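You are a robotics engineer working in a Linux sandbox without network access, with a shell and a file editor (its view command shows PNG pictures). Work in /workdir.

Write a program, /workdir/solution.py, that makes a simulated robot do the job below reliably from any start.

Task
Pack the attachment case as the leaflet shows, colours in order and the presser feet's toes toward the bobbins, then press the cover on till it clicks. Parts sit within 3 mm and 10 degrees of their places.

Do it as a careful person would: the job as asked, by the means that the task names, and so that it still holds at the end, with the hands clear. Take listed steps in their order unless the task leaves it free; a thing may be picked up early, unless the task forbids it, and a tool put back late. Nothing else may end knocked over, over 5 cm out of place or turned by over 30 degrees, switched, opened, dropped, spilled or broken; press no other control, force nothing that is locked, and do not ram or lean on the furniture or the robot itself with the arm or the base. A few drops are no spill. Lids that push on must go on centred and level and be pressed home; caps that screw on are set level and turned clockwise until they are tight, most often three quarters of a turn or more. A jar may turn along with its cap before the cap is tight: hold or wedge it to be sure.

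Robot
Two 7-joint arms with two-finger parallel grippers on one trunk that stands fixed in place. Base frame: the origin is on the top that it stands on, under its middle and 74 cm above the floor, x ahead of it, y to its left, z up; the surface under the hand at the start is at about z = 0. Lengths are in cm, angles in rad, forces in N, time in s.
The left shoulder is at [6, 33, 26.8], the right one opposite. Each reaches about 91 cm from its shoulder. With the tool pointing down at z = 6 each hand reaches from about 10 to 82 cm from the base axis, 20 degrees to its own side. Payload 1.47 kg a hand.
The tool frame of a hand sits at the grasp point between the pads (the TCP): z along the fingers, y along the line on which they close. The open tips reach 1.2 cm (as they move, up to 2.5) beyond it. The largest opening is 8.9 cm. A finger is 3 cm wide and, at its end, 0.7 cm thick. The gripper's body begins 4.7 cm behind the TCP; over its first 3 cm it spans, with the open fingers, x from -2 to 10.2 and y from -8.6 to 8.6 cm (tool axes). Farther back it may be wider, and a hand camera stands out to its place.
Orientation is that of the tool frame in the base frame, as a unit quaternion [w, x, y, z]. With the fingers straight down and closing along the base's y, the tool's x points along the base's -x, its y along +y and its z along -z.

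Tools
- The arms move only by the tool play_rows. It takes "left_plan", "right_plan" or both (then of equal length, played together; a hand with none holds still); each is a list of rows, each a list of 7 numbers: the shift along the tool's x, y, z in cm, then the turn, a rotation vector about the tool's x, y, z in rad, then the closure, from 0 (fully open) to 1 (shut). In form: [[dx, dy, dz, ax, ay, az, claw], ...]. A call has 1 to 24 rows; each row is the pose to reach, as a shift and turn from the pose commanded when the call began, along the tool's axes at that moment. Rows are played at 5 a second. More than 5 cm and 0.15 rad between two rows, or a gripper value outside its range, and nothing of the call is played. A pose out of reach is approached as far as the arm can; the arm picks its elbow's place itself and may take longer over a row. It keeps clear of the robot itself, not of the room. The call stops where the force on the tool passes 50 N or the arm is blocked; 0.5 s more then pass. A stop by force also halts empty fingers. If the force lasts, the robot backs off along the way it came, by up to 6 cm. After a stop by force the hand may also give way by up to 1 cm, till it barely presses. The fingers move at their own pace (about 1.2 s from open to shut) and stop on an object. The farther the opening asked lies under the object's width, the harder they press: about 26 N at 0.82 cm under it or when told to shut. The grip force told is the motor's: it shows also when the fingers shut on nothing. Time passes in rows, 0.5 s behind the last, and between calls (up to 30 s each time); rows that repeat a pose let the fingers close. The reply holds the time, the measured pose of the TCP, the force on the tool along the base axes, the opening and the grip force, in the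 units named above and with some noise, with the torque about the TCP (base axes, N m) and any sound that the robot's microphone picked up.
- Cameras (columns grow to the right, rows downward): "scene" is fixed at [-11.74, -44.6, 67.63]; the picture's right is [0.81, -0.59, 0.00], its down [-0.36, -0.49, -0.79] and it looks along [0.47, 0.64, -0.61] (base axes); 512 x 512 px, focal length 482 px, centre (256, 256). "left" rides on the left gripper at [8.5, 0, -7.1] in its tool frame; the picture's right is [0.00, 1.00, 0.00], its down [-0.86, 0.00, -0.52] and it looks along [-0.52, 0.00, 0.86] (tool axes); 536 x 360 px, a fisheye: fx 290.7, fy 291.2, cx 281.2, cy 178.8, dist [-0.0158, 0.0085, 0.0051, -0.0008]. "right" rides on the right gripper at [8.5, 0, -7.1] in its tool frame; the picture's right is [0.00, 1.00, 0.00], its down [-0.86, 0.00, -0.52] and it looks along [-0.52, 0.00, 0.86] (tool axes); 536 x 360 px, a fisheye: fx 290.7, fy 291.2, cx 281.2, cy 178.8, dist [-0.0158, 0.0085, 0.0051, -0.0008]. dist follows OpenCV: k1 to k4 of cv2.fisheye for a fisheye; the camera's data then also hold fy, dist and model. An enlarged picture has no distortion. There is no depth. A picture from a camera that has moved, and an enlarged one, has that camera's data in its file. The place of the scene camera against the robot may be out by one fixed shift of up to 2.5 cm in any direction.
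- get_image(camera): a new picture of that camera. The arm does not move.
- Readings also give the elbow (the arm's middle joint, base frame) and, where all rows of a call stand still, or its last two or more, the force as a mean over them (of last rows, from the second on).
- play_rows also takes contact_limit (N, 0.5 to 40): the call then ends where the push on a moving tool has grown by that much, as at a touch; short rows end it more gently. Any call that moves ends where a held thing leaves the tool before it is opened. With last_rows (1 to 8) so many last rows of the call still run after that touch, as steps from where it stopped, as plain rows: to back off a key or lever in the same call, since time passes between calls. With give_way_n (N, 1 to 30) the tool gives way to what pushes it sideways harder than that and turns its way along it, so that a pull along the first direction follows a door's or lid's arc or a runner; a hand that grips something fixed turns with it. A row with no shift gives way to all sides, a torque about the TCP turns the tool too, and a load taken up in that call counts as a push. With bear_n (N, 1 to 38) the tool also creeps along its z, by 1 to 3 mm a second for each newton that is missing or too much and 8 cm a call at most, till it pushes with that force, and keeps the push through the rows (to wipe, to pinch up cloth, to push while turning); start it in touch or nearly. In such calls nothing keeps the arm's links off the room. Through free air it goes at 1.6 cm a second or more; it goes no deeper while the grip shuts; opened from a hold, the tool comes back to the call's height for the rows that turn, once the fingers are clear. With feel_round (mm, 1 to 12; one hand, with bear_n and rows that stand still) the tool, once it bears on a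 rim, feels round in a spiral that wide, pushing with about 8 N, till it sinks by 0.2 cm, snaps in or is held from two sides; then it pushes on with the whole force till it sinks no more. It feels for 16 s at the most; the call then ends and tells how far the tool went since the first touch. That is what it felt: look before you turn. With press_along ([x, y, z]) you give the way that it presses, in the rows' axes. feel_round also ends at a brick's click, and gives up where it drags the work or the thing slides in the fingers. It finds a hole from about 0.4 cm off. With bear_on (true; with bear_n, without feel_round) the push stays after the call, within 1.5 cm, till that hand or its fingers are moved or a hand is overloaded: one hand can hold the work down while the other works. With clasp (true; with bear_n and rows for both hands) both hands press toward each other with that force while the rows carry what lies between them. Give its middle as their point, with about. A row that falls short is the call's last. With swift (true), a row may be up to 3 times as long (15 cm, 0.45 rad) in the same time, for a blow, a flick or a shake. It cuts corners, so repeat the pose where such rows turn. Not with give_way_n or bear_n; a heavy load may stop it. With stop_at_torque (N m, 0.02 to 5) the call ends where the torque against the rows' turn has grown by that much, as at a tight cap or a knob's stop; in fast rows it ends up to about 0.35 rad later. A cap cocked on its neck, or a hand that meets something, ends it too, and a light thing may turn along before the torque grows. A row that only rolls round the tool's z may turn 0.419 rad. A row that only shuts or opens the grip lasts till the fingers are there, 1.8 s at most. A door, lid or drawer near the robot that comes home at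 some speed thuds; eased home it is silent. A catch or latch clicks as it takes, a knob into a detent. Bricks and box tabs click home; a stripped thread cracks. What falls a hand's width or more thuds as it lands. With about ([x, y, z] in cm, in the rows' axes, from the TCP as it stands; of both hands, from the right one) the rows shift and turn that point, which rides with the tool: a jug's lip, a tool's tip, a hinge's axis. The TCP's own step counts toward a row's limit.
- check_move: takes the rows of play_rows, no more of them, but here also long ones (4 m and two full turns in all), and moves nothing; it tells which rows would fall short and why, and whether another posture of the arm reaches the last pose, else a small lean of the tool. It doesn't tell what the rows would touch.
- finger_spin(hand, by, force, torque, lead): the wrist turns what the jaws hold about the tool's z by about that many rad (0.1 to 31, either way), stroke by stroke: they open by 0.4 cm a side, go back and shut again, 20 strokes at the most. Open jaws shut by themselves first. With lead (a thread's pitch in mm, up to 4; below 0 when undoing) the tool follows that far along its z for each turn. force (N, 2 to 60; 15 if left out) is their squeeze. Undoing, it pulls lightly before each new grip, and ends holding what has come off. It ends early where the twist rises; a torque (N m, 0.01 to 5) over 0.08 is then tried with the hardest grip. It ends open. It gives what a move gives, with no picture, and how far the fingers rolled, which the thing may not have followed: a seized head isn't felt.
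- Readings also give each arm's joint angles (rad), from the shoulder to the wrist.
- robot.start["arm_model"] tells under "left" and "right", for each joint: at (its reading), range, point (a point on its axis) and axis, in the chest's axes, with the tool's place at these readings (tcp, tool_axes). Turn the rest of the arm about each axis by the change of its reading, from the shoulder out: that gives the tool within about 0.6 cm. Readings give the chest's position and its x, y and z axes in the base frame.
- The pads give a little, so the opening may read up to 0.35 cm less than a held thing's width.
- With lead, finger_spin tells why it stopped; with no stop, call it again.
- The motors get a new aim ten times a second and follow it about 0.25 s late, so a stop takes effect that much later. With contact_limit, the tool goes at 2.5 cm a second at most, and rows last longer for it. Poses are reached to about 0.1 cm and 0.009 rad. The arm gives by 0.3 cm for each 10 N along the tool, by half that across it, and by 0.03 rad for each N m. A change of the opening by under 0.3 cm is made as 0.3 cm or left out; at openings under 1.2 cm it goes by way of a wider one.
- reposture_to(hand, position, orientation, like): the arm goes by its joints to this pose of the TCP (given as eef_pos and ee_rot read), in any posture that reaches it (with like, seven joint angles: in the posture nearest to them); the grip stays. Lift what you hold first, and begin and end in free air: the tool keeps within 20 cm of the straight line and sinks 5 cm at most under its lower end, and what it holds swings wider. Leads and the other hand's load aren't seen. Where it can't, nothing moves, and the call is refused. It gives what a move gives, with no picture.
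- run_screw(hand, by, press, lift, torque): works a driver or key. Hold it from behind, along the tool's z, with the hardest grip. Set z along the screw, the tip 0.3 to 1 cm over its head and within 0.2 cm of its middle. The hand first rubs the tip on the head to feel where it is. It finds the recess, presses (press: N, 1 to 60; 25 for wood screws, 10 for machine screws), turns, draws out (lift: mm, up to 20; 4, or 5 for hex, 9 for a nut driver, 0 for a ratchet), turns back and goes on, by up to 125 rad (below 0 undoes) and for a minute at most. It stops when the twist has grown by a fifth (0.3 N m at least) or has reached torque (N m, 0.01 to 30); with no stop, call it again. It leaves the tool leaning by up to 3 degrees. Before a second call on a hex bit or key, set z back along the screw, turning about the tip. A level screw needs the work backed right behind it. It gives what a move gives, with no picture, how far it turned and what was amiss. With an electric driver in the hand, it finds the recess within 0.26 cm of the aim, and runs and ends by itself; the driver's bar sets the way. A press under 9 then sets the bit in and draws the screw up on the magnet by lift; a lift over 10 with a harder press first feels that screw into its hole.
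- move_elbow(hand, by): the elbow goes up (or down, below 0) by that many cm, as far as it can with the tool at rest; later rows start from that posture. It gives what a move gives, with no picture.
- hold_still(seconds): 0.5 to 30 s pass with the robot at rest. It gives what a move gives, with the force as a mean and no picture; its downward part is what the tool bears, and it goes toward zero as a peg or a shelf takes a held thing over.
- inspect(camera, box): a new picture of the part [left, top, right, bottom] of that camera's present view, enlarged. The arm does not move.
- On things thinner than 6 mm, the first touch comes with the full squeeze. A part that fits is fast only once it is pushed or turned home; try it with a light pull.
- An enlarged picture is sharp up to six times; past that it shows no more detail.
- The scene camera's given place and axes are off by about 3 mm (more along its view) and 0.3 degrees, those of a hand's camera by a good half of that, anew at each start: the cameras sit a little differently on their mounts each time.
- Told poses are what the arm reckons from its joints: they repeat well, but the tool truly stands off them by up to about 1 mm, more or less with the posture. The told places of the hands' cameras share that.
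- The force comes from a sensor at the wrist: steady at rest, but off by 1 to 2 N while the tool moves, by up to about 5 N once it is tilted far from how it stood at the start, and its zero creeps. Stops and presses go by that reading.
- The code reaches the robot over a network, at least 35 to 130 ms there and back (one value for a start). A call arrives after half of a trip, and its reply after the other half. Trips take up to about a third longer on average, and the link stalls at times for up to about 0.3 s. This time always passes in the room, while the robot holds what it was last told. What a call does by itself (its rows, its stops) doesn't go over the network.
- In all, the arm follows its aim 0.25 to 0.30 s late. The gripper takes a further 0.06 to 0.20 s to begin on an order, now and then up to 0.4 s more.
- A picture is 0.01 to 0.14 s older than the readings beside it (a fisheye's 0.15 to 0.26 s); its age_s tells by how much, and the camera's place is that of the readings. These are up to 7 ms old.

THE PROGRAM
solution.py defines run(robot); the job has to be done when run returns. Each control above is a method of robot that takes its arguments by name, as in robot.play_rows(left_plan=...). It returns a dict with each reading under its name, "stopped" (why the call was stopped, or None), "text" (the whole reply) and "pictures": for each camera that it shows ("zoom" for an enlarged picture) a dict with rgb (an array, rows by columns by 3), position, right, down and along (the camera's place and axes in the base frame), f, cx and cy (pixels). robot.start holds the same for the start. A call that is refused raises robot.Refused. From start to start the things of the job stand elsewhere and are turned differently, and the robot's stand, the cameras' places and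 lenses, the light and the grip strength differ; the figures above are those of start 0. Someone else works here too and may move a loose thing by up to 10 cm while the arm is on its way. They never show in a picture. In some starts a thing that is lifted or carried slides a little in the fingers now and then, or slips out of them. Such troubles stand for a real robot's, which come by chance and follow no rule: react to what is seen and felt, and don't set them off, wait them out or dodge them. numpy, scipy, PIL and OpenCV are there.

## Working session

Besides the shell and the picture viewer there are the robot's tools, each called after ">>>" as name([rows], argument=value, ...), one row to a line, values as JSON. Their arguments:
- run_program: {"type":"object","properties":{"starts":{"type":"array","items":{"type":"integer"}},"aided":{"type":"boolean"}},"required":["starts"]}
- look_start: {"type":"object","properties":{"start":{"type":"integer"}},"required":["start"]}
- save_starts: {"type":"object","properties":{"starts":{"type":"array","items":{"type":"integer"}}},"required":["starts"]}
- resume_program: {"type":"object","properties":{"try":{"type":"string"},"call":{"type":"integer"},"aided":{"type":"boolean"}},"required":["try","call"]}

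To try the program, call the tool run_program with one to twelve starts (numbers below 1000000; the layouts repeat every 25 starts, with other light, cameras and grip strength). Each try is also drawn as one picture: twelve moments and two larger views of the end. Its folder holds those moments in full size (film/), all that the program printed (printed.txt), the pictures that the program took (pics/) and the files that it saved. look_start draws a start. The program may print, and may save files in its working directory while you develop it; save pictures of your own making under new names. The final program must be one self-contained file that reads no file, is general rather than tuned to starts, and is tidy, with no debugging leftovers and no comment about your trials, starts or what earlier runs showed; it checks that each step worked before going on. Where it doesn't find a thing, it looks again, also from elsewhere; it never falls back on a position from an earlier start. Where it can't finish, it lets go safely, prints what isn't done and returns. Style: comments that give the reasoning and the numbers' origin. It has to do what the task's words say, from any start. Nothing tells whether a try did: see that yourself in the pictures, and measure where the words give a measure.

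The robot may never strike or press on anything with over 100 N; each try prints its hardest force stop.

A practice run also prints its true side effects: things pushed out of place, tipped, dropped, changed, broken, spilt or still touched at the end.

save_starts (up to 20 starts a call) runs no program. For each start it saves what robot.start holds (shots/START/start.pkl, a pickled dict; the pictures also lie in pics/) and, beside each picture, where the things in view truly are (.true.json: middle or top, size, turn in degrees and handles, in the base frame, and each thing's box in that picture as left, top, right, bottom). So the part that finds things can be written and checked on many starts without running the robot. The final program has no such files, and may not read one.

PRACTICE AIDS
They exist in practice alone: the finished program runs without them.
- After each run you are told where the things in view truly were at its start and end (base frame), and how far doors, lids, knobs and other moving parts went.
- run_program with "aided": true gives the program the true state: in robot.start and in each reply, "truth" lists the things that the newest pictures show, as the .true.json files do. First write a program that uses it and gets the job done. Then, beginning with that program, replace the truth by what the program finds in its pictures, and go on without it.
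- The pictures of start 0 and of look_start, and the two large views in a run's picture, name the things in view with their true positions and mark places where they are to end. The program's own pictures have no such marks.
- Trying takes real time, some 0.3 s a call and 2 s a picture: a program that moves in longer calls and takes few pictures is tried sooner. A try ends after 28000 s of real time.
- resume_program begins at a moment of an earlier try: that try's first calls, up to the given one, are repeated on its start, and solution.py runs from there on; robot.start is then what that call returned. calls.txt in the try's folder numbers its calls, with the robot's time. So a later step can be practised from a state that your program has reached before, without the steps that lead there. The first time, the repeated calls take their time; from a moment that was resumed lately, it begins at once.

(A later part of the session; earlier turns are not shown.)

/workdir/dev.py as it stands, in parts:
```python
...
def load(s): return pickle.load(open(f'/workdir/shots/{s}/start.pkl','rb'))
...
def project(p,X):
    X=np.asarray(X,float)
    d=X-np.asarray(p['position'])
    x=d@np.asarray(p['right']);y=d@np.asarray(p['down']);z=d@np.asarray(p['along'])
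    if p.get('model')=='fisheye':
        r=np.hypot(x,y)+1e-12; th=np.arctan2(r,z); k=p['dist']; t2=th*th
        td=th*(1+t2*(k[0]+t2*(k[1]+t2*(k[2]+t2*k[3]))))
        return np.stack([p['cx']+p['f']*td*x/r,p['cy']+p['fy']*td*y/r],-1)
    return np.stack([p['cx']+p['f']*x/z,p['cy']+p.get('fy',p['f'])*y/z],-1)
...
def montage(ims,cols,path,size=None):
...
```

>>> run_program(starts=[20,8,11], aided=true)

```text
start 20: the program ran to its end; ended at 68 s after 50 calls; force stops 0; side effects: none; picture: runs/006_start20/film.png
truly, at the start (base frame, cm): plastic bobbin middle [43.2, -1.8, 0.5], turned 105.0 degrees; plastic bobbin middle [41.3, -21.1, 0.5], turned 96.0 degrees; plastic bobbin middle [22.1, 9.0, 0.5], turned -126.0 degrees; plastic bobbin middle [48.7, 4.4, 0.5], turned 145.0 degrees; bobbin case middle [62.7, -16.8, 0.7], turned -156.0 degrees; bobbin case middle [47.9, 16.6, 0.7], turned 17.0 degrees; zip foot middle [38.9, -12.6, 1.2], turned 0.0 degrees; gliding foot middle [48.5, -0.7, 1.2], turned 112.0 degrees; hemming foot middle [53.6, -24.2, 1.2], turned -44.0 degrees; needle pack middle [26.0, -13.8, 0.8], turned -151.0 degrees; needle pack middle [60.1, -8.6, 0.8], turned -100.0 degrees; oil bottle middle [32.8, -8.8, 2.1], turned 32.0 degrees; seam guide middle [47.5, 27.6, 0.8], turned -179.0 degrees; clear cover middle [25.0, 47.9, 3.5], turned 126.0 degrees; attachment case middle [36.0, 18.5, 1.3], turned -90.0 degrees; case leaflet middle [62.2, 24.2, 13.3], turned -89.0 degrees
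truly, at the end (base frame, cm): plastic bobbin middle [43.2, -1.8, 0.5], turned 105.0 degrees; plastic bobbin middle [41.3, -21.1, 0.5], turned 96.0 degrees; plastic bobbin middle [22.1, 9.0, 0.5], turned -126.0 degrees; plastic bobbin middle [48.7, 4.4, 0.5], turned 145.0 degrees; bobbin case middle [62.7, -16.8, 0.7], turned -156.0 degrees; bobbin case middle [47.9, 16.6, 0.7], turned 17.0 degrees; zip foot middle [38.9, -12.6, 1.2], turned 0.0 degrees; gliding foot middle [48.5, -0.7, 1.2], turned 112.0 degrees; hemming foot middle [53.6, -24.2, 1.2], turned -44.0 degrees; needle pack middle [26.0, -13.8, 0.8], turned -151.0 degrees; needle pack middle [60.1, -8.6, 0.8], turned -100.0 degrees; oil bottle middle [32.8, -8.8, 2.1], turned 32.0 degrees; seam guide middle [47.5, 27.6, 0.8], turned -179.0 degrees; clear cover middle [25.0, 47.9, 3.5], turned 126.0 degrees; attachment case middle [36.0, 18.5, 1.3], turned -90.0 degrees; case leaflet middle [62.2, 24.2, 13.3], turned -89.0 degrees
15.46   9.56] -3.94 -0.3 err [ 0.06  0.02 -0.03] [ 0.003  0.004 -0.001] q [ 0.632  0.075 -0.302  2.365  0.391  0.878  0.855] t 24.3
right go [ 40.06 -11.97  10.36] -2.64 0 err [-0.05  0.02  0.05] [-0.005 -0.005  0.004] q [ 0.719 -0.031 -0.162  2.471 -0.019  0.7    0.07 ] t 27.4
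right go [38.01 -8.73  9.56] -1.34 -0.3 err [-0.02  0.03  0.01] [ 0.001  0.004 -0.001] q [ 0.798  0.098 -0.031  2.327 -0.321  0.902 -0.806] t 30.5
right go [ 37.58 -12.54  10.36] -0.04 0 err [ 0.04 -0.02 -0.04] [ 0.004 -0.006 -0.001] q [ 0.752 -0.106 -0.18   2.559 -0.031  0.682 -2.499] t 33.6
right go [ 42.47 -12.76   9.74] -0.04 0.54 err [-0.   -0.03 -0.02] [0.001 0.007 0.003] q [ 0.642  0.403 -0.284  1.918  0.319  1.367 -2.899] t 35.8
right go [ 29.53 -13.21   9.34] 0.16 0.54 err [-0.02 -0.01 -0.04] [-0.003 -0.002 -0.002] q [ 0.749  0.086 -0.19   2.361  0.227  1.213 -2.885] t 37.5
right go [ 24.69 -14.02   9.96] 0.16 0 err [-0.01 -0.   -0.01] [0.002 0.002 0.001] q [ 0.817 -0.504 -0.028  2.916 -0.017  0.731 -2.503] t 39.6
right go [ 24.32 -10.2    9.16] -1.14 -0.3 err [ 0.04  0.08 -0.01] [-0.004 -0.005 -0.001] q [ 0.478 -0.265  0.588  2.705 -0.143  0.838 -0.864] t 42.7
right go [ 27.01 -12.94   9.96] -2.44 0 err [-0.04 -0.03  0.05] [0.004 0.001 0.   ] q [ 0.339 -0.443  0.468  2.836  0.3    0.728 -0.168] t 45.8
right go [ 29.29 -16.02   9.16] -3.74 -0.3 err [ 0.01 -0.01 -0.04] [-0.001  0.005  0.005] q [ 0.045 -0.276  0.433  2.721  0.487  0.895  0.695] t 48.9
right go [ 25.84 -15.11   9.96] -4.84 0 err [ 0.04  0.   -0.01] [-0.003 -0.008 -0.005] q [-0.019 -0.696  0.857  2.878  0.67   0.881  1.939] t 51.8
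right go [ 32.6  -10.11  11.26] -4.87 0 err [0.03 0.02 0.03] [0.005 0.004 0.003] q [-0.309 -0.387  1.031  2.606  0.478  0.801  2.063] t 53.3
right go [ 36.02 -11.12  10.46] -3.77 -0.3 err [-0.08 -0.08 -0.04] [-0.001  0.002 -0.003] q [-0.211 -0.04   0.707  2.456  0.384  0.888  0.852] t 56.2
right go [33.83 -7.97 11.26] -2.47 0 err [-0.01  0.1   0.02] [-0.003  0.003 -0.001] q [-0.007 -0.171  0.745  2.543  0.173  0.737 -0.072] t 59.4
right go [31.23 -5.15 10.46] -1.17 -0.3 err [ 0.01 -0.06 -0.02] [ 0.002 -0.001  0.004] q [ 1.330e-01 -2.000e-03  8.270e-01  2.419e+00 -3.230e-01  9.080e-01
 -7.960e-01] t 62.5
right go [31.49 -8.98 11.26] 0.13 0 err [0.02 0.06 0.04] [ 0.004 -0.006 -0.002] q [ 0.332 -0.236  0.435  2.634  0.148  0.719 -2.63 ] t 65.6
right go [36.34 -8.32 10.64] 0.13 0.54 err [ 0.02 -0.06 -0.06] [-0.006  0.004  0.002] q [ 0.244  0.312  0.337  2.032  0.127  1.312 -2.749] t 67.7

start 8: the program ran to its end; ended at 37 s after 26 calls; force stops 0; side effects: none; picture: runs/006_start8/film.png
truly, at the start (base frame, cm): plastic bobbin middle [43.7, -12.5, 0.5], turned -18.0 degrees; plastic bobbin middle [28.9, 3.1, 0.5], turned -113.0 degrees; plastic bobbin middle [42.9, 12.2, 0.5], turned -128.0 degrees; plastic bobbin middle [51.7, -6.0, 0.5], turned -72.0 degrees; bobbin case middle [44.1, 1.2, 0.7], turned -83.0 degrees; bobbin case middle [45.9, -7.1, 0.7], turned 112.0 degrees; zip foot middle [54.4, -19.4, 1.2], turned 178.0 degrees; gliding foot middle [37.3, 33.3, 1.2], turned 171.0 degrees; hemming foot middle [57.0, -12.6, 1.2], turned -172.0 degrees; needle pack middle [29.5, -4.5, 0.8], turned 178.0 degrees; needle pack middle [20.2, -7.0, 0.8], turned 131.0 degrees; oil bottle middle [40.4, -4.4, 2.1], turned -87.0 degrees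; seam guide middle [43.0, -17.2, 0.8], turned 120.0 degrees; clear cover middle [32.2, 49.7, 3.5], turned 138.0 degrees; case leaflet middle [56.9, 22.5, 13.3], turned -90.0 degrees; attachment case middle [31.0, 18.5, 1.3], turned -90.0 degrees
truly, at the end (base frame, cm): plastic bobbin middle [43.7, -12.5, 0.5], turned -18.0 degrees; plastic bobbin middle [28.9, 3.1, 0.5], turned -113.0 degrees; plastic bobbin middle [42.9, 12.2, 0.5], turned -128.0 degrees; plastic bobbin middle [51.7, -6.0, 0.5], turned -72.0 degrees; bobbin case middle [44.1, 1.2, 0.7], turned -83.0 degrees; bobbin case middle [45.9, -7.1, 0.7], turned 112.0 degrees; zip foot middle [54.4, -19.4, 1.2], turned 178.0 degrees; gliding foot middle [37.3, 33.3, 1.2], turned 171.0 degrees; hemming foot middle [57.0, -12.6, 1.2], turned -172.0 degrees; needle pack middle [29.5, -4.5, 0.8], turned 178.0 degrees; needle pack middle [20.2, -7.0, 0.8], turned 131.0 degrees; oil bottle middle [40.4, -4.4, 2.1], turned -87.0 degrees; seam guide middle [43.0, -17.2, 0.8], turned 120.0 degrees; clear cover middle [32.2, 49.7, 3.5], turned 138.0 degrees; attachment case middle [31.0, 18.5, 1.3], turned -90.0 degrees; case leaflet middle [56.9, 22.5, 13.3], turned -90.0 degrees
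left go [30. 38. 34.] 0 0 err [-0.05 -0.05 -0.01] [-0.002  0.     0.   ] q [ 0.569 -0.935 -0.438  2.353 -0.349  1.67  -2.878] t 2.6
right go [ 35. -15.  20.] 0 0 err [-0.05  0.02 -0.04] [-0.002 -0.002  0.002] q [ 1.419 -0.583 -0.777  2.505 -0.447  1.119 -2.204] t 4.0
right go [49.48 -7.19  9.24] -0.02 0.54 err [ 0.06  0.01 -0.02] [ 0.001  0.    -0.001] q [ 0.97   0.829 -0.778  1.456  0.67   1.648 -3.049] t 6.2
right go [44.58 -7.07  9.86] -0.02 0 err [ 0.01 -0.01  0.04] [ 0.002 -0.002 -0.006] q [ 1.562  0.309 -0.993  2.225  0.372  0.778 -2.791] t 8.3
right go [44.93 -3.25  9.06] -1.32 -0.3 err [-0.07  0.01  0.04] [-0.003  0.005  0.004] q [ 1.794  0.768 -1.189  1.976  0.506  1.038 -1.447] t 11.5
right go [47.05 -6.45  9.86] -2.62 0 err [ 0.02 -0.    0.02] [ 0.002 -0.001 -0.002] q [ 1.772  0.801 -1.361  2.077  0.923  1.082 -0.569] t 14.6
right go [48.72 -9.9   9.06] -3.92 -0.3 err [-0.02  0.04  0.01] [-0.001 -0.004  0.004] q [ 1.487  0.906 -1.36   1.962  1.129  1.436  0.457] t 17.7
right go [45.49 -8.36  9.86] -5.02 0 err [ 0.04 -0.03 -0.  ] [-0.002  0.003 -0.005] q [ 1.862  1.133 -1.578  2.128  1.185  1.353  1.663] t 20.6
right go [ 42.38 -18.37   9.96] -5.2 0 err [ 0.01  0.01 -0.05] [ 0.004  0.    -0.   ] q [ 1.922  1.124 -1.693  2.396  1.178  1.326  1.6  ] t 22.4
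right go [ 45.29 -20.44   9.16] -4.1 -0.3 err [0.03 0.01 0.07] [-0.002  0.001  0.006] q [ 1.531  0.801 -1.503  2.236  1.07   1.358  0.387] t 25.3
right go [ 44.24 -16.75   9.96] -2.8 0 err [-0.   -0.05 -0.05] [-0.001  0.004 -0.003] q [ 1.89   0.702 -1.553  2.351  0.878  0.997 -0.581] t 28.4
right go [ 42.7  -13.24   9.16] -1.5 -0.3 err [0.03 0.01 0.03] [ 0.003 -0.004  0.001] q [ 1.927  0.63  -1.372  2.272  0.445  0.929 -1.396] t 31.6
right go [ 41.7  -16.94   9.96] -0.2 0 err [-0.   -0.02 -0.01] [ 0.002  0.002 -0.002] q [ 2.335  0.133 -1.906  2.499  0.201  0.695 -2.672] t 34.7
right go [ 46.51 -17.9    9.34] -0.2 0.54 err [0.01 0.06 0.03] [-0.003  0.001 -0.002] q [ 2.557 -0.682 -2.168  1.859 -0.26   1.358 -2.417] t 36.8

start 11: the program ran to its end; ended at 51 s after 38 calls; force stops 0; side effects: none; picture: runs/006_start11/film.png
truly, at the start (base frame, cm): plastic bobbin middle [45.5, 0.2, 0.5], turned 54.0 degrees; plastic bobbin middle [47.1, 16.0, 0.5], turned -118.0 degrees; plastic bobbin middle [52.0, -2.0, 0.5], turned -94.0 degrees; plastic bobbin middle [61.5, -4.1, 0.5], turned 35.0 degrees; bobbin case middle [30.7, 8.6, 0.7], turned 44.0 degrees; bobbin case middle [39.0, -12.9, 0.7], turned -116.0 degrees; zip foot middle [41.0, 1.9, 1.2], turned -23.0 degrees; gliding foot middle [39.6, -18.3, 1.2], turned 118.0 degrees; hemming foot middle [26.4, -9.2, 1.2], turned -67.0 degrees; needle pack middle [30.2, -15.4, 0.8], turned -11.0 degrees; needle pack middle [68.1, -4.8, 0.8], turned -76.0 degrees; oil bottle middle [45.8, 7.2, 2.1], turned -144.0 degrees; seam guide middle [21.1, 7.6, 0.8], turned -171.0 degrees; clear cover middle [25.3, 51.6, 3.5], turned 43.0 degrees; attachment case middle [36.0, 23.5, 1.3], turned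 -90.0 degrees; case leaflet middle [62.5, 32.1, 13.3], turned -91.0 degrees
truly, at the end (base frame, cm): plastic bobbin middle [45.5, 0.2, 0.5], turned 54.0 degrees; plastic bobbin middle [47.1, 16.0, 0.5], turned -118.0 degrees; plastic bobbin middle [52.0, -2.0, 0.5], turned -94.0 degrees; plastic bobbin middle [61.5, -4.1, 0.5], turned 35.0 degrees; bobbin case middle [30.7, 8.6, 0.7], turned 44.0 degrees; bobbin case middle [39.0, -12.9, 0.7], turned -116.0 degrees; zip foot middle [41.0, 1.9, 1.2], turned -23.0 degrees; gliding foot middle [39.6, -18.3, 1.2], turned 118.0 degrees; hemming foot middle [26.4, -9.2, 1.2], turned -67.0 degrees; needle pack middle [30.2, -15.4, 0.8], turned -11.0 degrees; needle pack middle [68.1, -4.8, 0.8], turned -76.0 degrees; oil bottle middle [45.8, 7.2, 2.1], turned -144.0 degrees; seam guide middle [21.1, 7.6, 0.8], turned -171.0 degrees; clear cover middle [25.3, 51.6, 3.5], turned 43.0 degrees; attachment case middle [36.0, 23.5, 1.3], turned -90.0 degrees; case leaflet middle [62.5, 32.1, 13.3], turned -91.0 degrees
 9.86] -0.05 0 err [ 0.07 -0.02  0.04] [ 0.002  0.002 -0.003] q [ 0.86  -0.096 -0.297  2.557 -0.042  0.677 -2.491] t 7.2
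right go [38.14 -9.02  9.06] -1.35 -0.3 err [-0.03 -0.02  0.04] [-0.001  0.001  0.006] q [ 0.859  0.105 -0.099  2.335 -0.321  0.887 -0.81 ] t 10.3
right go [ 40.17 -12.28   9.86] -2.65 0 err [-0.01  0.04 -0.01] [-0.     0.002  0.002] q [ 0.731 -0.016 -0.185  2.473 -0.003  0.686  0.058] t 13.4
right go [ 41.73 -15.78   9.06] -3.95 -0.3 err [-0.   -0.06  0.01] [-0.001 -0.006 -0.004] q [ 0.597  0.075 -0.271  2.382  0.387  0.85   0.859] t 16.4
right go [ 38.56 -14.15   9.86] -5.05 0 err [ 0.03 -0.02  0.07] [-0.001  0.002  0.002] q [ 0.609 -0.091 -0.086  2.553 -0.01   0.681  2.442] t 19.3
right go [ 38.99 -19.48  10.36] -5.19 0 err [ 0.01  0.06 -0.08] [ 0.002  0.001 -0.002] q [ 0.529 -0.166 -0.141  2.62  -0.033  0.686  2.461] t 20.8
right go [ 41.92 -21.52   9.56] -4.09 -0.3 err [-0.    0.03  0.04] [ 0.003 -0.004 -0.   ] q [ 0.578  0.005 -0.396  2.445  0.367  0.855  0.86 ] t 23.6
right go [ 40.84 -17.84  10.36] -2.79 0 err [-0.06 -0.02 -0.02] [-0.001  0.008  0.002] q [ 0.672 -0.091 -0.264  2.536 -0.035  0.7    0.08 ] t 26.7
right go [ 39.27 -14.34   9.56] -1.49 -0.3 err [ 0.09 -0.02 -0.01] [-0.004 -0.002  0.001] q [ 0.771  0.042 -0.138  2.4   -0.328  0.888 -0.789] t 29.7
right go [ 38.3  -18.05  10.36] -0.19 0 err [-0.02 -0.02 -0.03] [ 0.004 -0.    -0.003] q [ 0.89  -0.192 -0.468  2.625 -0.129  0.689 -2.423] t 32.8
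right go [ 43.11 -18.97   9.74] -0.19 0.54 err [ 0.01 -0.02  0.04] [-0.002 -0.001  0.001] q [ 0.778  0.386 -0.586  2.002  0.398  1.363 -2.976] t 34.9
right go [29.85 -8.27  9.74] 0.26 0.54 err [-0.03  0.05 -0.02] [ 0.002 -0.003 -0.002] q [ 1.028  0.187 -0.367  2.225  0.276  1.262 -2.904] t 36.7
right go [25.12 -9.54 10.36] 0.26 0 err [0.01 0.06 0.05] [-0.     0.002  0.001] q [ 1.108 -0.37  -0.237  2.793 -0.129  0.716 -2.419] t 38.8
right go [24.38 -5.78  9.56] -1.04 -0.3 err [-0.05 -0.1  -0.02] [-0.001 -0.002  0.003] q [ 0.878 -0.126  0.239  2.587 -0.293  0.867 -0.784] t 41.9
right go [27.32 -8.25 10.36] -2.34 0 err [0.02 0.04 0.01] [ 0.001  0.003 -0.003] q [ 6.980e-01 -2.720e-01  1.680e-01  2.716e+00  7.300e-02  6.960e-01
  2.000e-03] t 44.9
right go [ 29.89 -11.09   9.56] -3.64 -0.3 err [ 0.03 -0.03 -0.05] [ 0.002 -0.002  0.001] q [ 0.494 -0.154  0.103  2.62   0.377  0.85   0.812] t 48.0
right go [ 26.37 -10.52  10.36] -4.74 0 err [0.01 0.   0.05] [-0.001  0.001 -0.003] q [ 0.389 -0.396  0.478  2.786  0.269  0.733  2.231] t 50.8
```

```bash
cd /workdir; python3 - <<'E'
from dev import *
import collections
D=collections.OrderedDict()
for s in (20,8,11):
    for p in pickle.load(open(f'runs/006_start{s}/z.pkl','rb')):
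        D.setdefault((p['tag'],s),[]).append(p)
pickle.dump(D,open('v/parts.pkl','wb'))
print(list(D))
def crop(p,r=190): return np.clip(p['rgb'][268-r:268+r,268-r:268+r]*1.3,0,255).astype(np.uint8)
ims=[]
for k in [('zip foot',20),('gliding foot',11),('hemming foot',11),('seam guide',8)]:
    ims+=[crop(p) for p in D[k]]
montage(ims,6,'v/a.png',(300,300))
ims=[]
for k in [('plastic bobbin',20),('bobbin case',8),('needle pack',20),('oil bottle',20)]:
    ims+=[crop(p,250) for p in D[k]]
montage(ims,6,'v/b.png',(280,280))
E
```

```text
[('plastic bobbin', 20), ('zip foot', 20), ('needle pack', 20), ('oil bottle', 20), ('bobbin case', 8), ('seam guide', 8), ('bobbin case', 11), ('gliding foot', 11), ('hemming foot', 11)]
```

View /workdir/v/a.png

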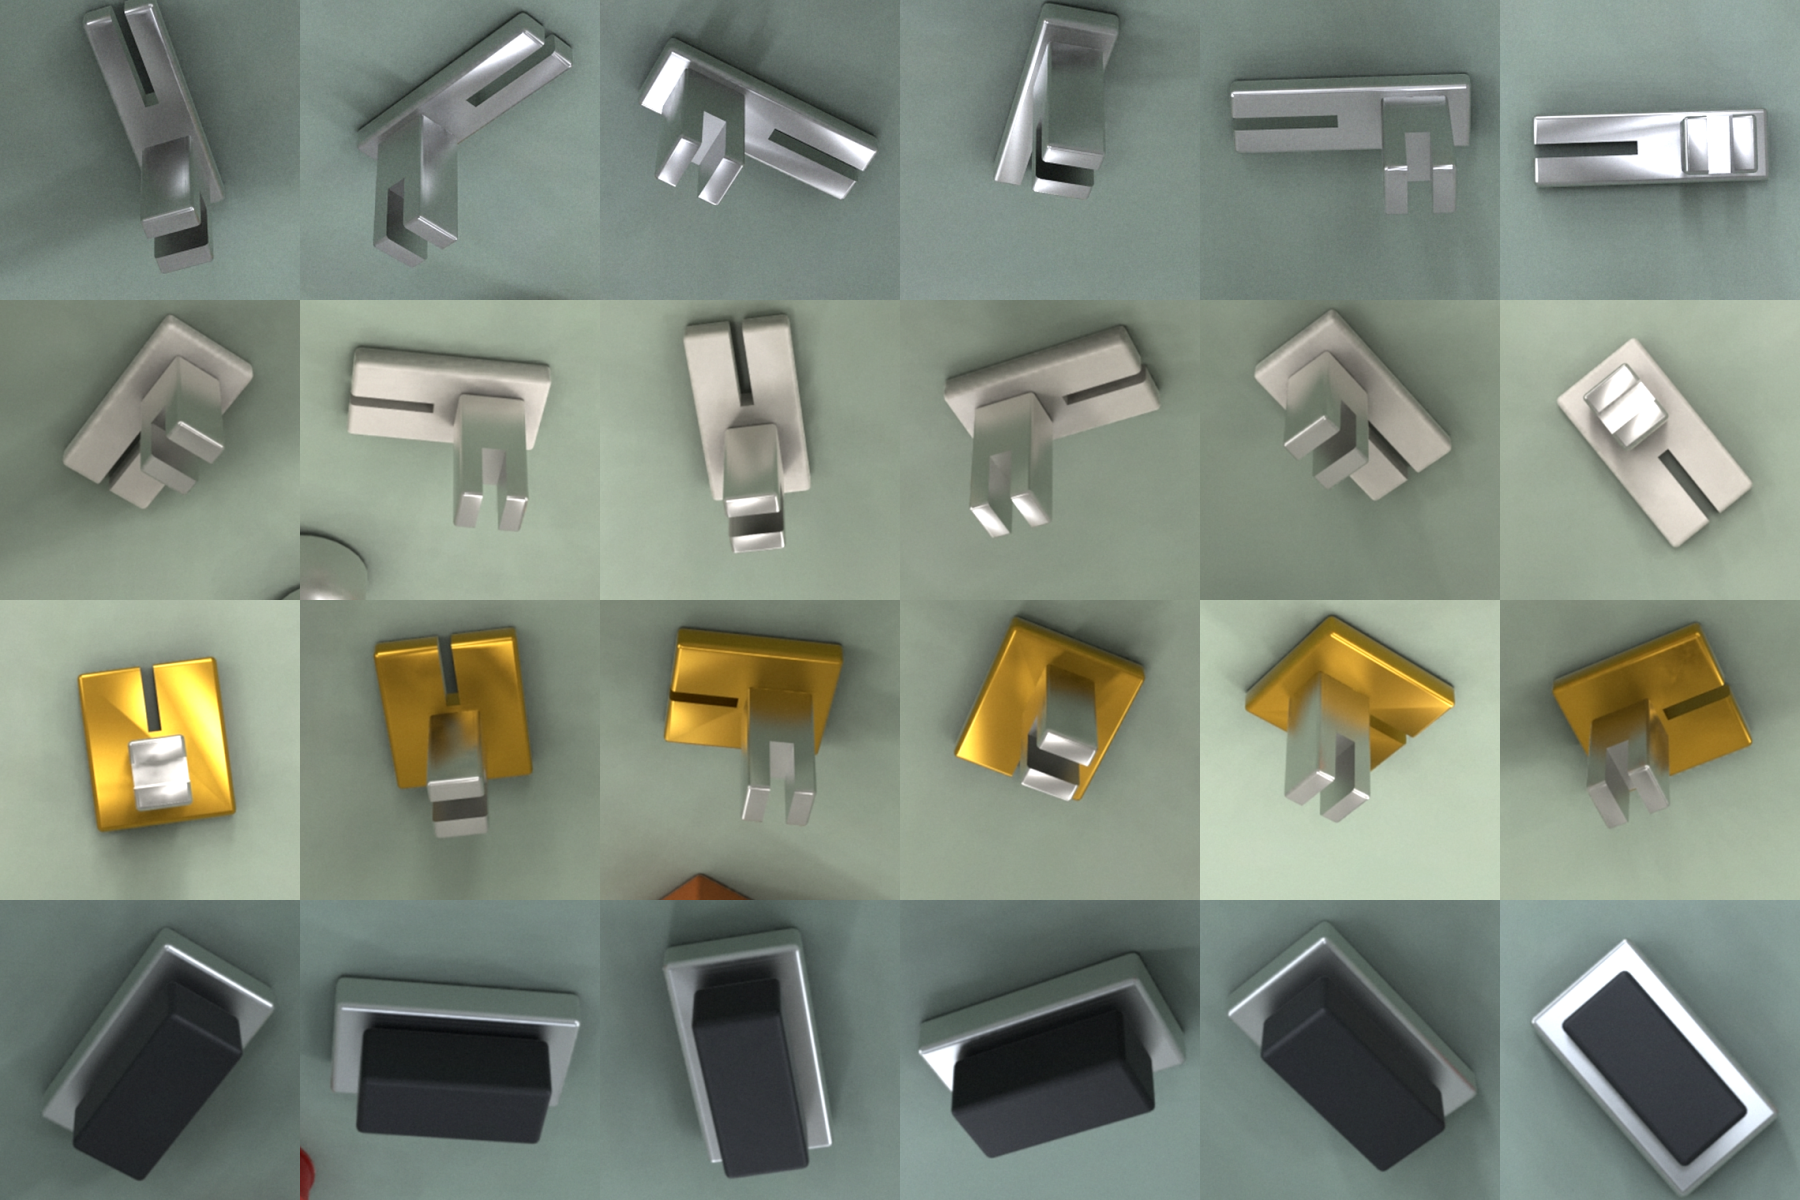

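View /workdir/v/b.png

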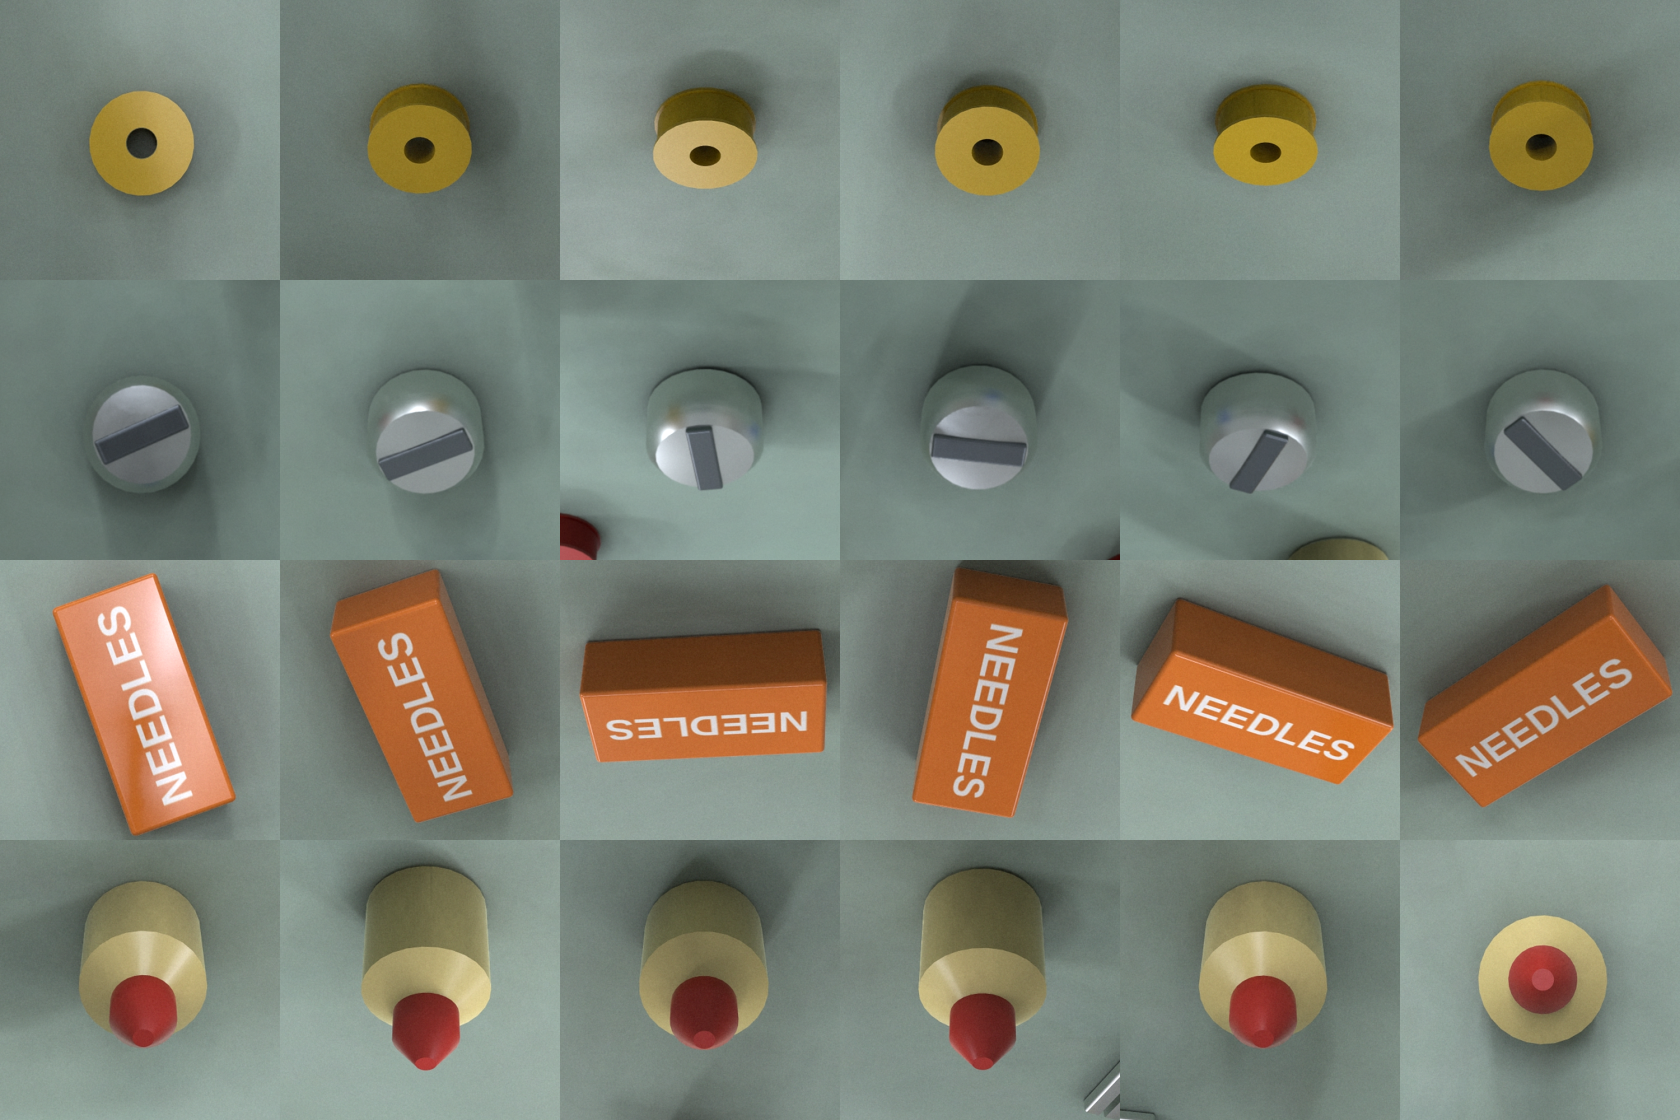

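```bash
cd /workdir; cat > meas.py <<'E'
from dev import *
from scipy.spatial.transform import Rotation as Rot
from scipy.ndimage import gaussian_filter1d
def line(a,b,n,face=(0,0,0)):
    a=np.array(a,float);b=np.array(b,float);t=(np.arange(n)+.8)/(n+.6)
    return np.hstack([a+t[:,None]*(b-a),np.tile((b-a)/np.linalg.norm(b-a),(n,1)),np.tile(face,(n,1))])
def loop(xy,z,ns,face=0):
    out=[]
    for i,n in enumerate(ns):
        a=np.array([*xy[i],z]);b=np.array([*xy[(i+1)%len(xy)],z]);d=(b-a)/np.linalg.norm(b-a)
        out.append(line(a,b,n,face*np.array([d[1],-d[0],0])))
    return np.vstack(out)
def rect(cx,cy,w,l,z,n=(8,8),face=0):
    return loop([(cx-w/2,cy-l/2),(cx+w/2,cy-l/2),(cx+w/2,cy+l/2),(cx-w/2,cy+l/2)],z,n*2,face)
def ring(cx,cy,r,z,n=36,face=0):
    a=np.arange(n)*2*np.pi/n;c=np.cos(a);s=np.sin(a);o=0*a
    return np.stack([cx+r*c,cy+r*s,o+z,-s,c,o,face*c,face*s,o],1)
def posts(cx,cy,w,l,z0,z1,n=6):
    return np.vstack([line((cx+i*w/2,cy+j*l/2,z0),(cx+i*w/2,cy+j*l/2,z1),n) for i in(-1,1) for j in(-1,1)])
def visible(E,cam,solids):
    P=E[:,:3];d=cam-P;d/=np.linalg.norm(d,axis=1)[:,None]
    ok=(E[:,6:9]*d).sum(1)>=0
    Q=P[:,None]+d[:,None]*np.geomspace(.04,5,45)[None,:,None]
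    for s in solids:
        if s[0]=='box':
            _,cx,cy,w,l,z0,z1=s
            i=(abs(Q[...,0]-cx)<w/2-.01)&(abs(Q[...,1]-cy)<l/2-.01)&(Q[...,2]>z0)&(Q[...,2]<z1-.005)
        else:
            _,cx,cy,r0,r1,z0,z1=s
            i=(np.hypot(Q[...,0]-cx,Q[...,1]-cy)<r0+(r1-r0)*(Q[...,2]-z0)/(z1-z0)-.01)&(Q[...,2]>z0)&(Q[...,2]<z1-.005)
        ok&=~i.any(1)
    return ok
def offsets(img,uv,n,sig):
    R=int(2.5*sig+4);t=np.arange(-R,R+1,dtype=np.float32)
    tan=np.stack([-n[:,1],n[:,0]],1)
    prof=0
    for k in(-2,0,2):
        X=(uv[:,None]+n[:,None]*t[None,:,None]+k*tan[:,None]).astype(np.float32)
        prof=prof+cv2.remap(img,X[...,0],X[...,1],cv2.INTER_LINEAR,borderMode=cv2.BORDER_REPLICATE)/3
    g=np.linalg.norm(gaussian_filter1d(prof,1.0,axis=1,order=1),axis=2)
    pk=(g[:,1:-1]>=g[:,:-2])&(g[:,1:-1]>g[:,2:])
    s=g/(g+4)
    sc=pk*s[:,1:-1]**2*np.exp(-t[1:-1]**2/2/sig**2)
    i=sc.argmax(1)+1;a=np.arange(len(i))
    l,c,r=g[a,i-1],g[a,i],g[a,i+1]
    return t[i]+.5*(l-r)/np.minimum(l-2*c+r,-1e-6),s[a,i]**2*(sc.max(1)>1e-3)
def campose(p,m,dp):
    tR=np.array([p['right'],p['down'],p['along']]).T
    A=tR@Rot.from_rotvec(m[3:]).as_matrix()
    return dict(p,position=p['position']+tR@m[:3]+dp,right=A[:,0],down=A[:,1],along=A[:,2])
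def bundle(objs,sigs=(12,8,6,4,3,2,2,1.5,1.5,1.5),dps=.03):
    """objs: dict(build, par{name:val}, views[pics with 'run'], pose[x,y,yaw]); parameters of the same name are shared"""
    names=[];x=[];pri=[]
    def add(n,v,s):
        if n not in names: names.append(n);x.append(v);pri.append(s)
        return names.index(n)
    for k,o in enumerate(objs):
        o['ip']={n:add(n,v,.002 if n in o.get('fix',()) else .3) for n,v in o['par'].items()}
        o['ix']=[add(f'pose{k}{i}',v,1) for i,v in enumerate(o['pose'])]
        for j,p in enumerate(o['views']):
            p['im']=[add(f'm{p["run"]}_{i}',0,.2 if i<3 else .004) for i in range(6)]
            p['id']=[add(f'd{k}_{j}_{i}',0,dps) for i in range(3)]
            p['f32']=p['rgb'].astype(np.float32)
    x=np.array(x,float);x0=x.copy();pri=np.array(pri)
    def geo(o,p,x):
        E,S=o['build']({n:x[i] for n,i in o['ip'].items()})
        px,py,a=x[o['ix']];R=Rot.from_rotvec([0,0,a]).as_matrix();t=np.array([px,py,0])
        c=campose(p,x[p['im']],x[p['id']])
        return E,S,R,t,c,project(c,E[:,:3]@R.T+t)
    for sig in sigs:
        H=np.diag(1/pri**2);b=(x0-x)/pri**2;res=[]
        for o in objs:
            for p in o['views']:
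                E,S,R,t,c,uv=geo(o,p,x)
                v=visible(E,R.T@(c['position']-t),S)&(uv>5).all(1)&(uv<530).all(1)
                tg=project(c,(E[:,:3]+.01*E[:,3:6])@R.T+t)-uv;tg/=np.linalg.norm(tg,axis=1)[:,None]+1e-9
                n=np.stack([tg[:,1],-tg[:,0]],1)
                off,w=offsets(p['f32'],uv[v],n[v],sig)
                w=w/(1+(off/(.6*sig))**2)
                idx=list(o['ip'].values())+o['ix']+p['im']+p['id'];J=[]
                for i in idx:
                    y=x.copy();y[i]+=1e-4
                    J.append(((geo(o,p,y)[-1]-uv)*n).sum(1)[v]/1e-4)
                J=np.array(J).T
                H[np.ix_(idx,idx)]+=J.T@(w[:,None]*J)/2;b[idx]+=J.T@(w*off)/2
                res.append(np.sqrt((w*off**2).sum()/w.sum()));p['uv']=uv[v];p['w']=w
        x=x+np.linalg.solve(H,b)
    sd=np.sqrt(np.diag(np.linalg.inv(H)))
    print('res',np.round(res,2))
    print('; '.join(f'{n}={v:.3f}' for n,v,s in zip(names,x,sd) if n[0] not in 'dm' or n[1] not in '0123456789'))
    print('; '.join(f'{n}={v:.4f}' for n,v in zip(names,x) if n[0]=='m' and n[1] in '0123456789'))
    print('dp rms',np.std([v for n,v in zip(names,x) if n[0]=='d' and n[1] in '0123456789']))
    return dict(zip(names,x))
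def draw(p):
    im=np.clip(p['rgb']*1.3,0,255).astype(np.uint8).copy()
    for (u,v),w in zip(p['uv'],p['w']): cv2.circle(im,(int(u*16+.5),int(v*16+.5)),20,(255,0,0) if w<.1 else (0,255,255),-1,cv2.LINE_AA,4)
    return im
E
cat > m_case.py <<'E'
from meas import *
o=pickle.load(open('runs/005_start0/z.pkl','rb'))[1:]
for p in o: p['run']=0
par=dict(zb=1.0,zf=1.5,zp=1.1,bw=21,bl=14.6,fw=19.9,fl=13.5,pegz=2.5,pegr=.19,pegv=-4.6)
P=dict(zip=(-7.8,-.3,1.3,3.8),gl=(-4.15,-.3,1.8,3.2),hem=(-.5,-.3,2.4,2.7),seam=(3.45,-.3,2.1,3.6),n1=(-6.5,4.35,5,2.4),n2=(-.2,4.35,5,2.4))
C=dict(oil=(7.1,3.95,1.4),c1=(7.5,-.4,1.25),c2=(7.5,-4.5,1.25))
for k,v in P.items(): par.update({k+s:a for s,a in zip('uvwl',v)})
for k,v in C.items(): par.update({k+s:a for s,a in zip('uvr',v)})
for i in range(4): par[f'peg{i}']=-7.7+3.7*i
def build(q):
    E=[rect(0,0,q['bw'],q['bl'],q['zb'],(40,30)),rect(0,0,q['bw'],q['bl'],0,(40,30),1),rect(0,0,q['fw'],q['fl'],q['zf'],(40,30),-1)]
    for k in P:
        a=[q[k+s] for s in 'uvwl']; E+=[rect(*a,q['zf'],face=1),rect(*a,q['zp'],face=-1)]
    for k in C:
        a=[q[k+s] for s in 'uvr']; E+=[ring(*a,q['zf'],face=1),ring(*a,q['zp'],face=-1)]
    for i in range(4): E.append(ring(q[f'peg{i}'],q['pegv'],q['pegr'],q['pegz'],10))
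    return np.vstack(E),[('box',0,0,q['fw'],q['fl'],q['zb'],q['zp']-.02)]
r=bundle([dict(build=build,par=par,views=o,pose=[36,23.5,-np.pi/2],fix=['bw','bl'])],sigs=(8,6,6,4,3,2,2,1.5,1.5,1))
montage([draw(o[i]) for i in (0,2,6,7,9,10)],3,'v/a.png')
E
python3 m_case.py
```

```text
res [0.28 0.24 0.29 0.2  0.34 0.2  0.27 0.29 0.28 0.31 0.34]
zb=0.952; zf=1.568; zp=1.232; bw=21.000; bl=14.600; fw=19.658; fl=13.220; pegz=2.512; pegr=0.157; pegv=-4.502; zipu=-7.720; zipv=-0.190; zipw=1.232; zipl=3.716; glu=-4.118; glv=-0.191; glw=1.734; gll=3.107; hemu=-0.532; hemv=-0.189; hemw=2.289; heml=2.605; seamu=3.378; seamv=-0.193; seamw=2.007; seaml=3.524; n1u=-6.423; n1v=4.414; n1w=4.929; n1l=2.331; n2u=-0.228; n2v=4.414; n2w=4.898; n2l=2.335; oilu=6.986; oilv=4.018; oilr=1.350; c1u=7.387; c1v=-0.288; c1r=1.201; c2u=7.389; c2v=-4.294; c2r=1.201; peg0=-7.519; peg1=-3.916; peg2=-0.313; peg3=3.294; pose00=35.947; pose01=23.410; pose02=-1.571
m0_0=-0.0370; m0_1=0.0940; m0_2=0.3117; m0_3=0.0018; m0_4=-0.0024; m0_5=-0.0010
dp rms 0.013912038572969286
```

View /workdir/v/a.png

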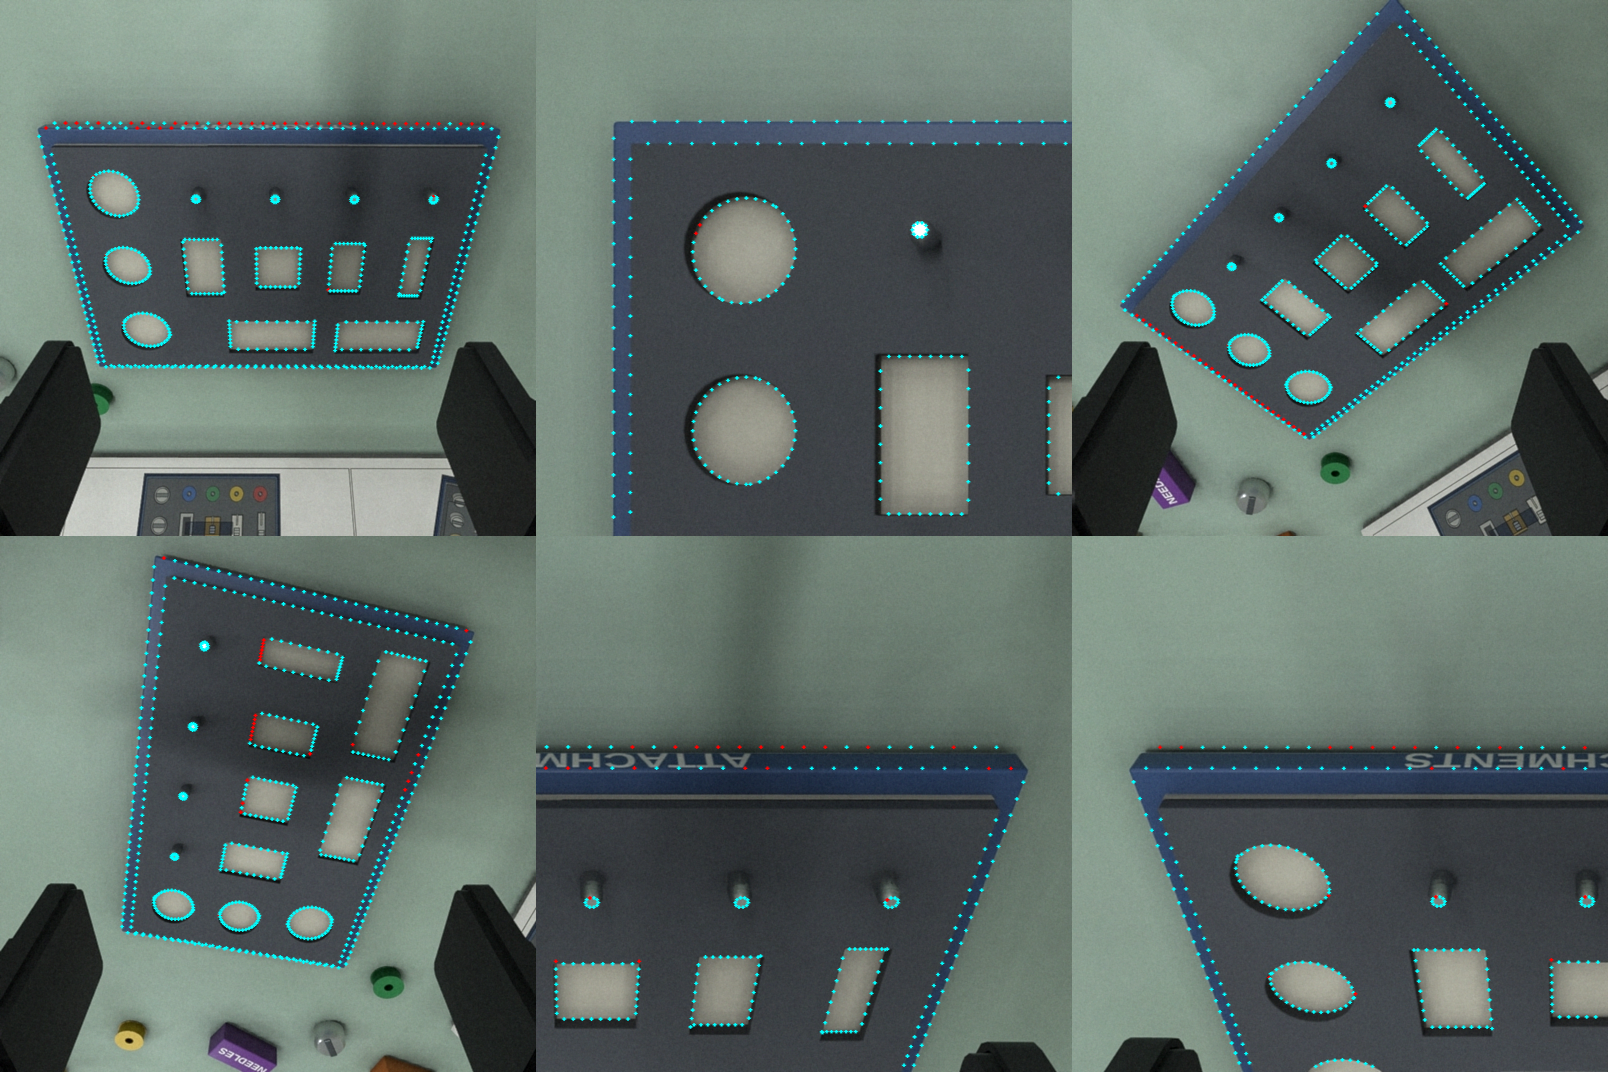

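```bash
cd /workdir; cat > m_parts.py <<'E'
from meas import *
D=pickle.load(open('v/parts.pkl','rb'))
def foot(n):
    def b(q):
        w,l,t,sw,sl,ys=q[n+'w'],q[n+'l'],q['t'],q['sw'],q[n+'sl'],q[n+'ys']
        sx,sy,h,pt,fz=q['sx'],q['sy'],q['h'],q['pt'],q['fz']
        xy=[(-w/2,-l/2),(-sw/2,-l/2),(-sw/2,-l/2+sl),(sw/2,-l/2+sl),(sw/2,-l/2),(w/2,-l/2),(w/2,l/2),(-w/2,l/2)]
        E=[loop(xy,t,(4,8,2,8,4,20,10,20)),rect(0,0,w,l,0,(10,20),1),posts(0,ys,sx,sy,t,h,10),rect(0,ys,sx,sy,t,(5,5),1)]
        S=[('box',0,0,w,l,0,t),('box',0,ys,sx,sy,t,fz)]
        for s in(-1,1):
            E+=[rect(0,ys+s*(sy-pt)/2,sx,pt,h,(6,3))];S+=[('box',0,ys+s*(sy-pt)/2,sx,pt,fz,h)]
            E+=[line((i*sx/2,ys+s*(sy/2-pt),fz),(i*sx/2,ys+s*(sy/2-pt),h),5) for i in(-1,1)]
            E+=[line((s*sx/2,ys-sy/2+pt,fz),(s*sx/2,ys+sy/2-pt,fz),3)]
        return np.vstack(E),S
    return b
fp=dict(t=.35,sw=.2,sx=.8,sy=1.0,h=2.4,pt=.32,fz=1.6)
def seam(q):
    return np.vstack([rect(0,0,q['gw'],q['gl'],q['gt'],(10,20)),rect(0,0,q['gw'],q['gl'],0,(10,20),1),rect(0,0,q['bw'],q['bl'],q['bh'],(10,20)),rect(0,0,q['bw'],q['bl'],q['gt'],(10,20),1),posts(0,0,q['bw'],q['bl'],q['gt'],q['bh'])]),[('box',0,0,q['gw'],q['gl'],0,q['gt']),('box',0,0,q['bw'],q['bl'],0,q['bh'])]
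def bob(q):
    return np.vstack([ring(0,0,q['br'],q['bz'],60),ring(0,0,q['br0'],0,60,1),ring(0,0,q['hr'],q['bz'],24)]),[('cone',0,0,q['br'],q['br'],0,q['bz'])]
def bc(q):
    return np.vstack([ring(0,0,q['cr1'],q['cz'],60),ring(0,0,q['cr'],0,60,1),rect(0,0,q['lw'],q['ll'],q['lz'],(14,3))]),[('cone',0,0,q['cr1'],q['cr1'],0,q['cz']),('box',0,0,q['lw'],q['ll'],0,q['lz'])]
def pack(q):
    return np.vstack([rect(0,0,q['nw'],q['nl'],q['nz'],(30,14)),rect(0,0,q['nw'],q['nl'],0,(30,14),1),posts(0,0,q['nw'],q['nl'],0,q['nz'],8)]),[('box',0,0,q['nw'],q['nl'],0,q['nz'])]
def oil(q):
    return np.vstack([ring(0,0,q['or'],q['oz'],60),ring(0,0,q['or'],0,60,1),ring(0,0,q['kr'],q['kz'],30),ring(0,0,q['tr'],q['tz'],14)]),[('cone',0,0,q['or'],q['or'],0,q['oz']),('cone',0,0,q['or'],q['kr'],q['oz'],q['kz']),('cone',0,0,q['kr'],q['kr'],q['kz'],3.6),('cone',0,0,q['kr'],q['tr'],3.6,q['tz'])]
M={'zip foot':(foot('z'),dict(fp,zw=1.1,zl=3.6,zsl=1.6,zys=1.05)),
'gliding foot':(foot('g'),dict(fp,gw_=0,gw=1.6,gl=3.0,gsl=1.35,gys=.65)),
'hemming foot':(foot('h'),dict(fp,hw=2.2,hl=2.5,hsl=1.05,hys=.45)),
'seam guide':(lambda q:seam({k[1:]:v for k,v in q.items()}),dict(Sgw=1.9,Sgl=3.4,Sgt=.55,Sbw=1.2,Sbl=2.6,Sbh=1.6)),
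'plastic bobbin':(bob,dict(br=1.05,br0=1.05,bz=.9,hr=.31)),
'bobbin case':(bc,dict(cr=1.15,cr1=.98,cz=1.25,lw=1.8,ll=.45,lz=1.4)),
'needle pack':(pack,dict(nw=4.8,nl=2.2,nz=1.5)),
'oil bottle':(oil,{'or':1.3,'oz':2.5,'kr':.65,'kz':3.0,'tr':.2,'tz':4.2})}
objs=[]
for (n,s),v in D.items():
    for p in v: p['run']=s
    t=v[0]['truth']; objs.append(dict(build=M[n][0],par=M[n][1],views=v,pose=[*t['centre'][:2],np.radians(t['yaw'])]))
r=bundle(objs,sigs=(20,16,14,12,10,8,8,6,6,4,4,3,3,2,2,2,1.5,1.5))
ims=[draw(o['views'][i])[40:500,40:500] for o in objs for i in (1,2)]
montage(ims,6,'v/a.png',(320,320))
E
python3 m_parts.py
```

```text
res [0.21 0.21 0.18 0.21 0.19 0.26 0.64 0.62 0.57 0.67 0.61 0.68 1.21 0.8
 0.55 0.37 0.47 0.58 0.24 0.25 0.24 0.25 0.24 0.17 0.36 0.43 0.41 0.38
 0.39 0.41 0.92 0.53 0.6  0.59 0.94 0.47 0.43 0.39 0.49 0.29 0.62 0.53
 0.82 0.7  0.62 0.62 0.72 0.59 0.93 0.73 0.63 0.83 0.63 0.64]
br=1.047; br0=1.037; bz=0.910; hr=0.311; pose00=41.344; pose01=-21.165; pose02=1.676; t=0.413; sw=0.209; sx=0.787; sy=0.962; h=2.407; pt=0.306; fz=1.500; zw=1.025; zl=3.483; zsl=1.555; zys=0.965; pose10=38.881; pose11=-12.689; pose12=-0.010; nw=4.741; nl=2.151; nz=1.463; pose20=26.078; pose21=-13.796; pose22=-2.634; or=1.300; oz=2.314; kr=0.649; kz=2.908; tr=0.202; tz=4.124; pose30=32.832; pose31=-8.832; pose32=0.559; cr=1.139; cr1=0.950; cz=1.278; lw=1.814; ll=0.523; lz=1.345; pose40=45.970; pose41=-7.074; pose42=1.963; Sgw=1.729; Sgl=3.305; Sgt=0.482; Sbw=1.186; Sbl=2.559; Sbh=1.569; pose50=43.049; pose51=-17.195; pose52=2.086; pose60=38.962; pose61=-12.862; pose62=-2.023; gw_=0.000; gw=1.586; gl=2.957; gsl=1.273; gys=0.651; pose70=39.633; pose71=-18.227; pose72=2.064; hw=2.147; hl=2.433; hsl=1.004; hys=0.388; pose80=26.408; pose81=-9.168; pose82=-1.174
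m20_0=-0.0196; m20_1=0.1099; m20_2=0.0120; m20_3=0.0034; m20_4=-0.0010; m20_5=-0.0007; m8_0=-0.0893; m8_1=-0.2275; m8_2=0.4971; m8_3=-0.0019; m8_4=0.0042; m8_5=0.0003; m11_0=0.0405; m11_1=0.0694; m11_2=-0.5726; m11_3=-0.0026; m11_4=-0.0002; m11_5=-0.0026
dp rms 0.02328876405740752
```

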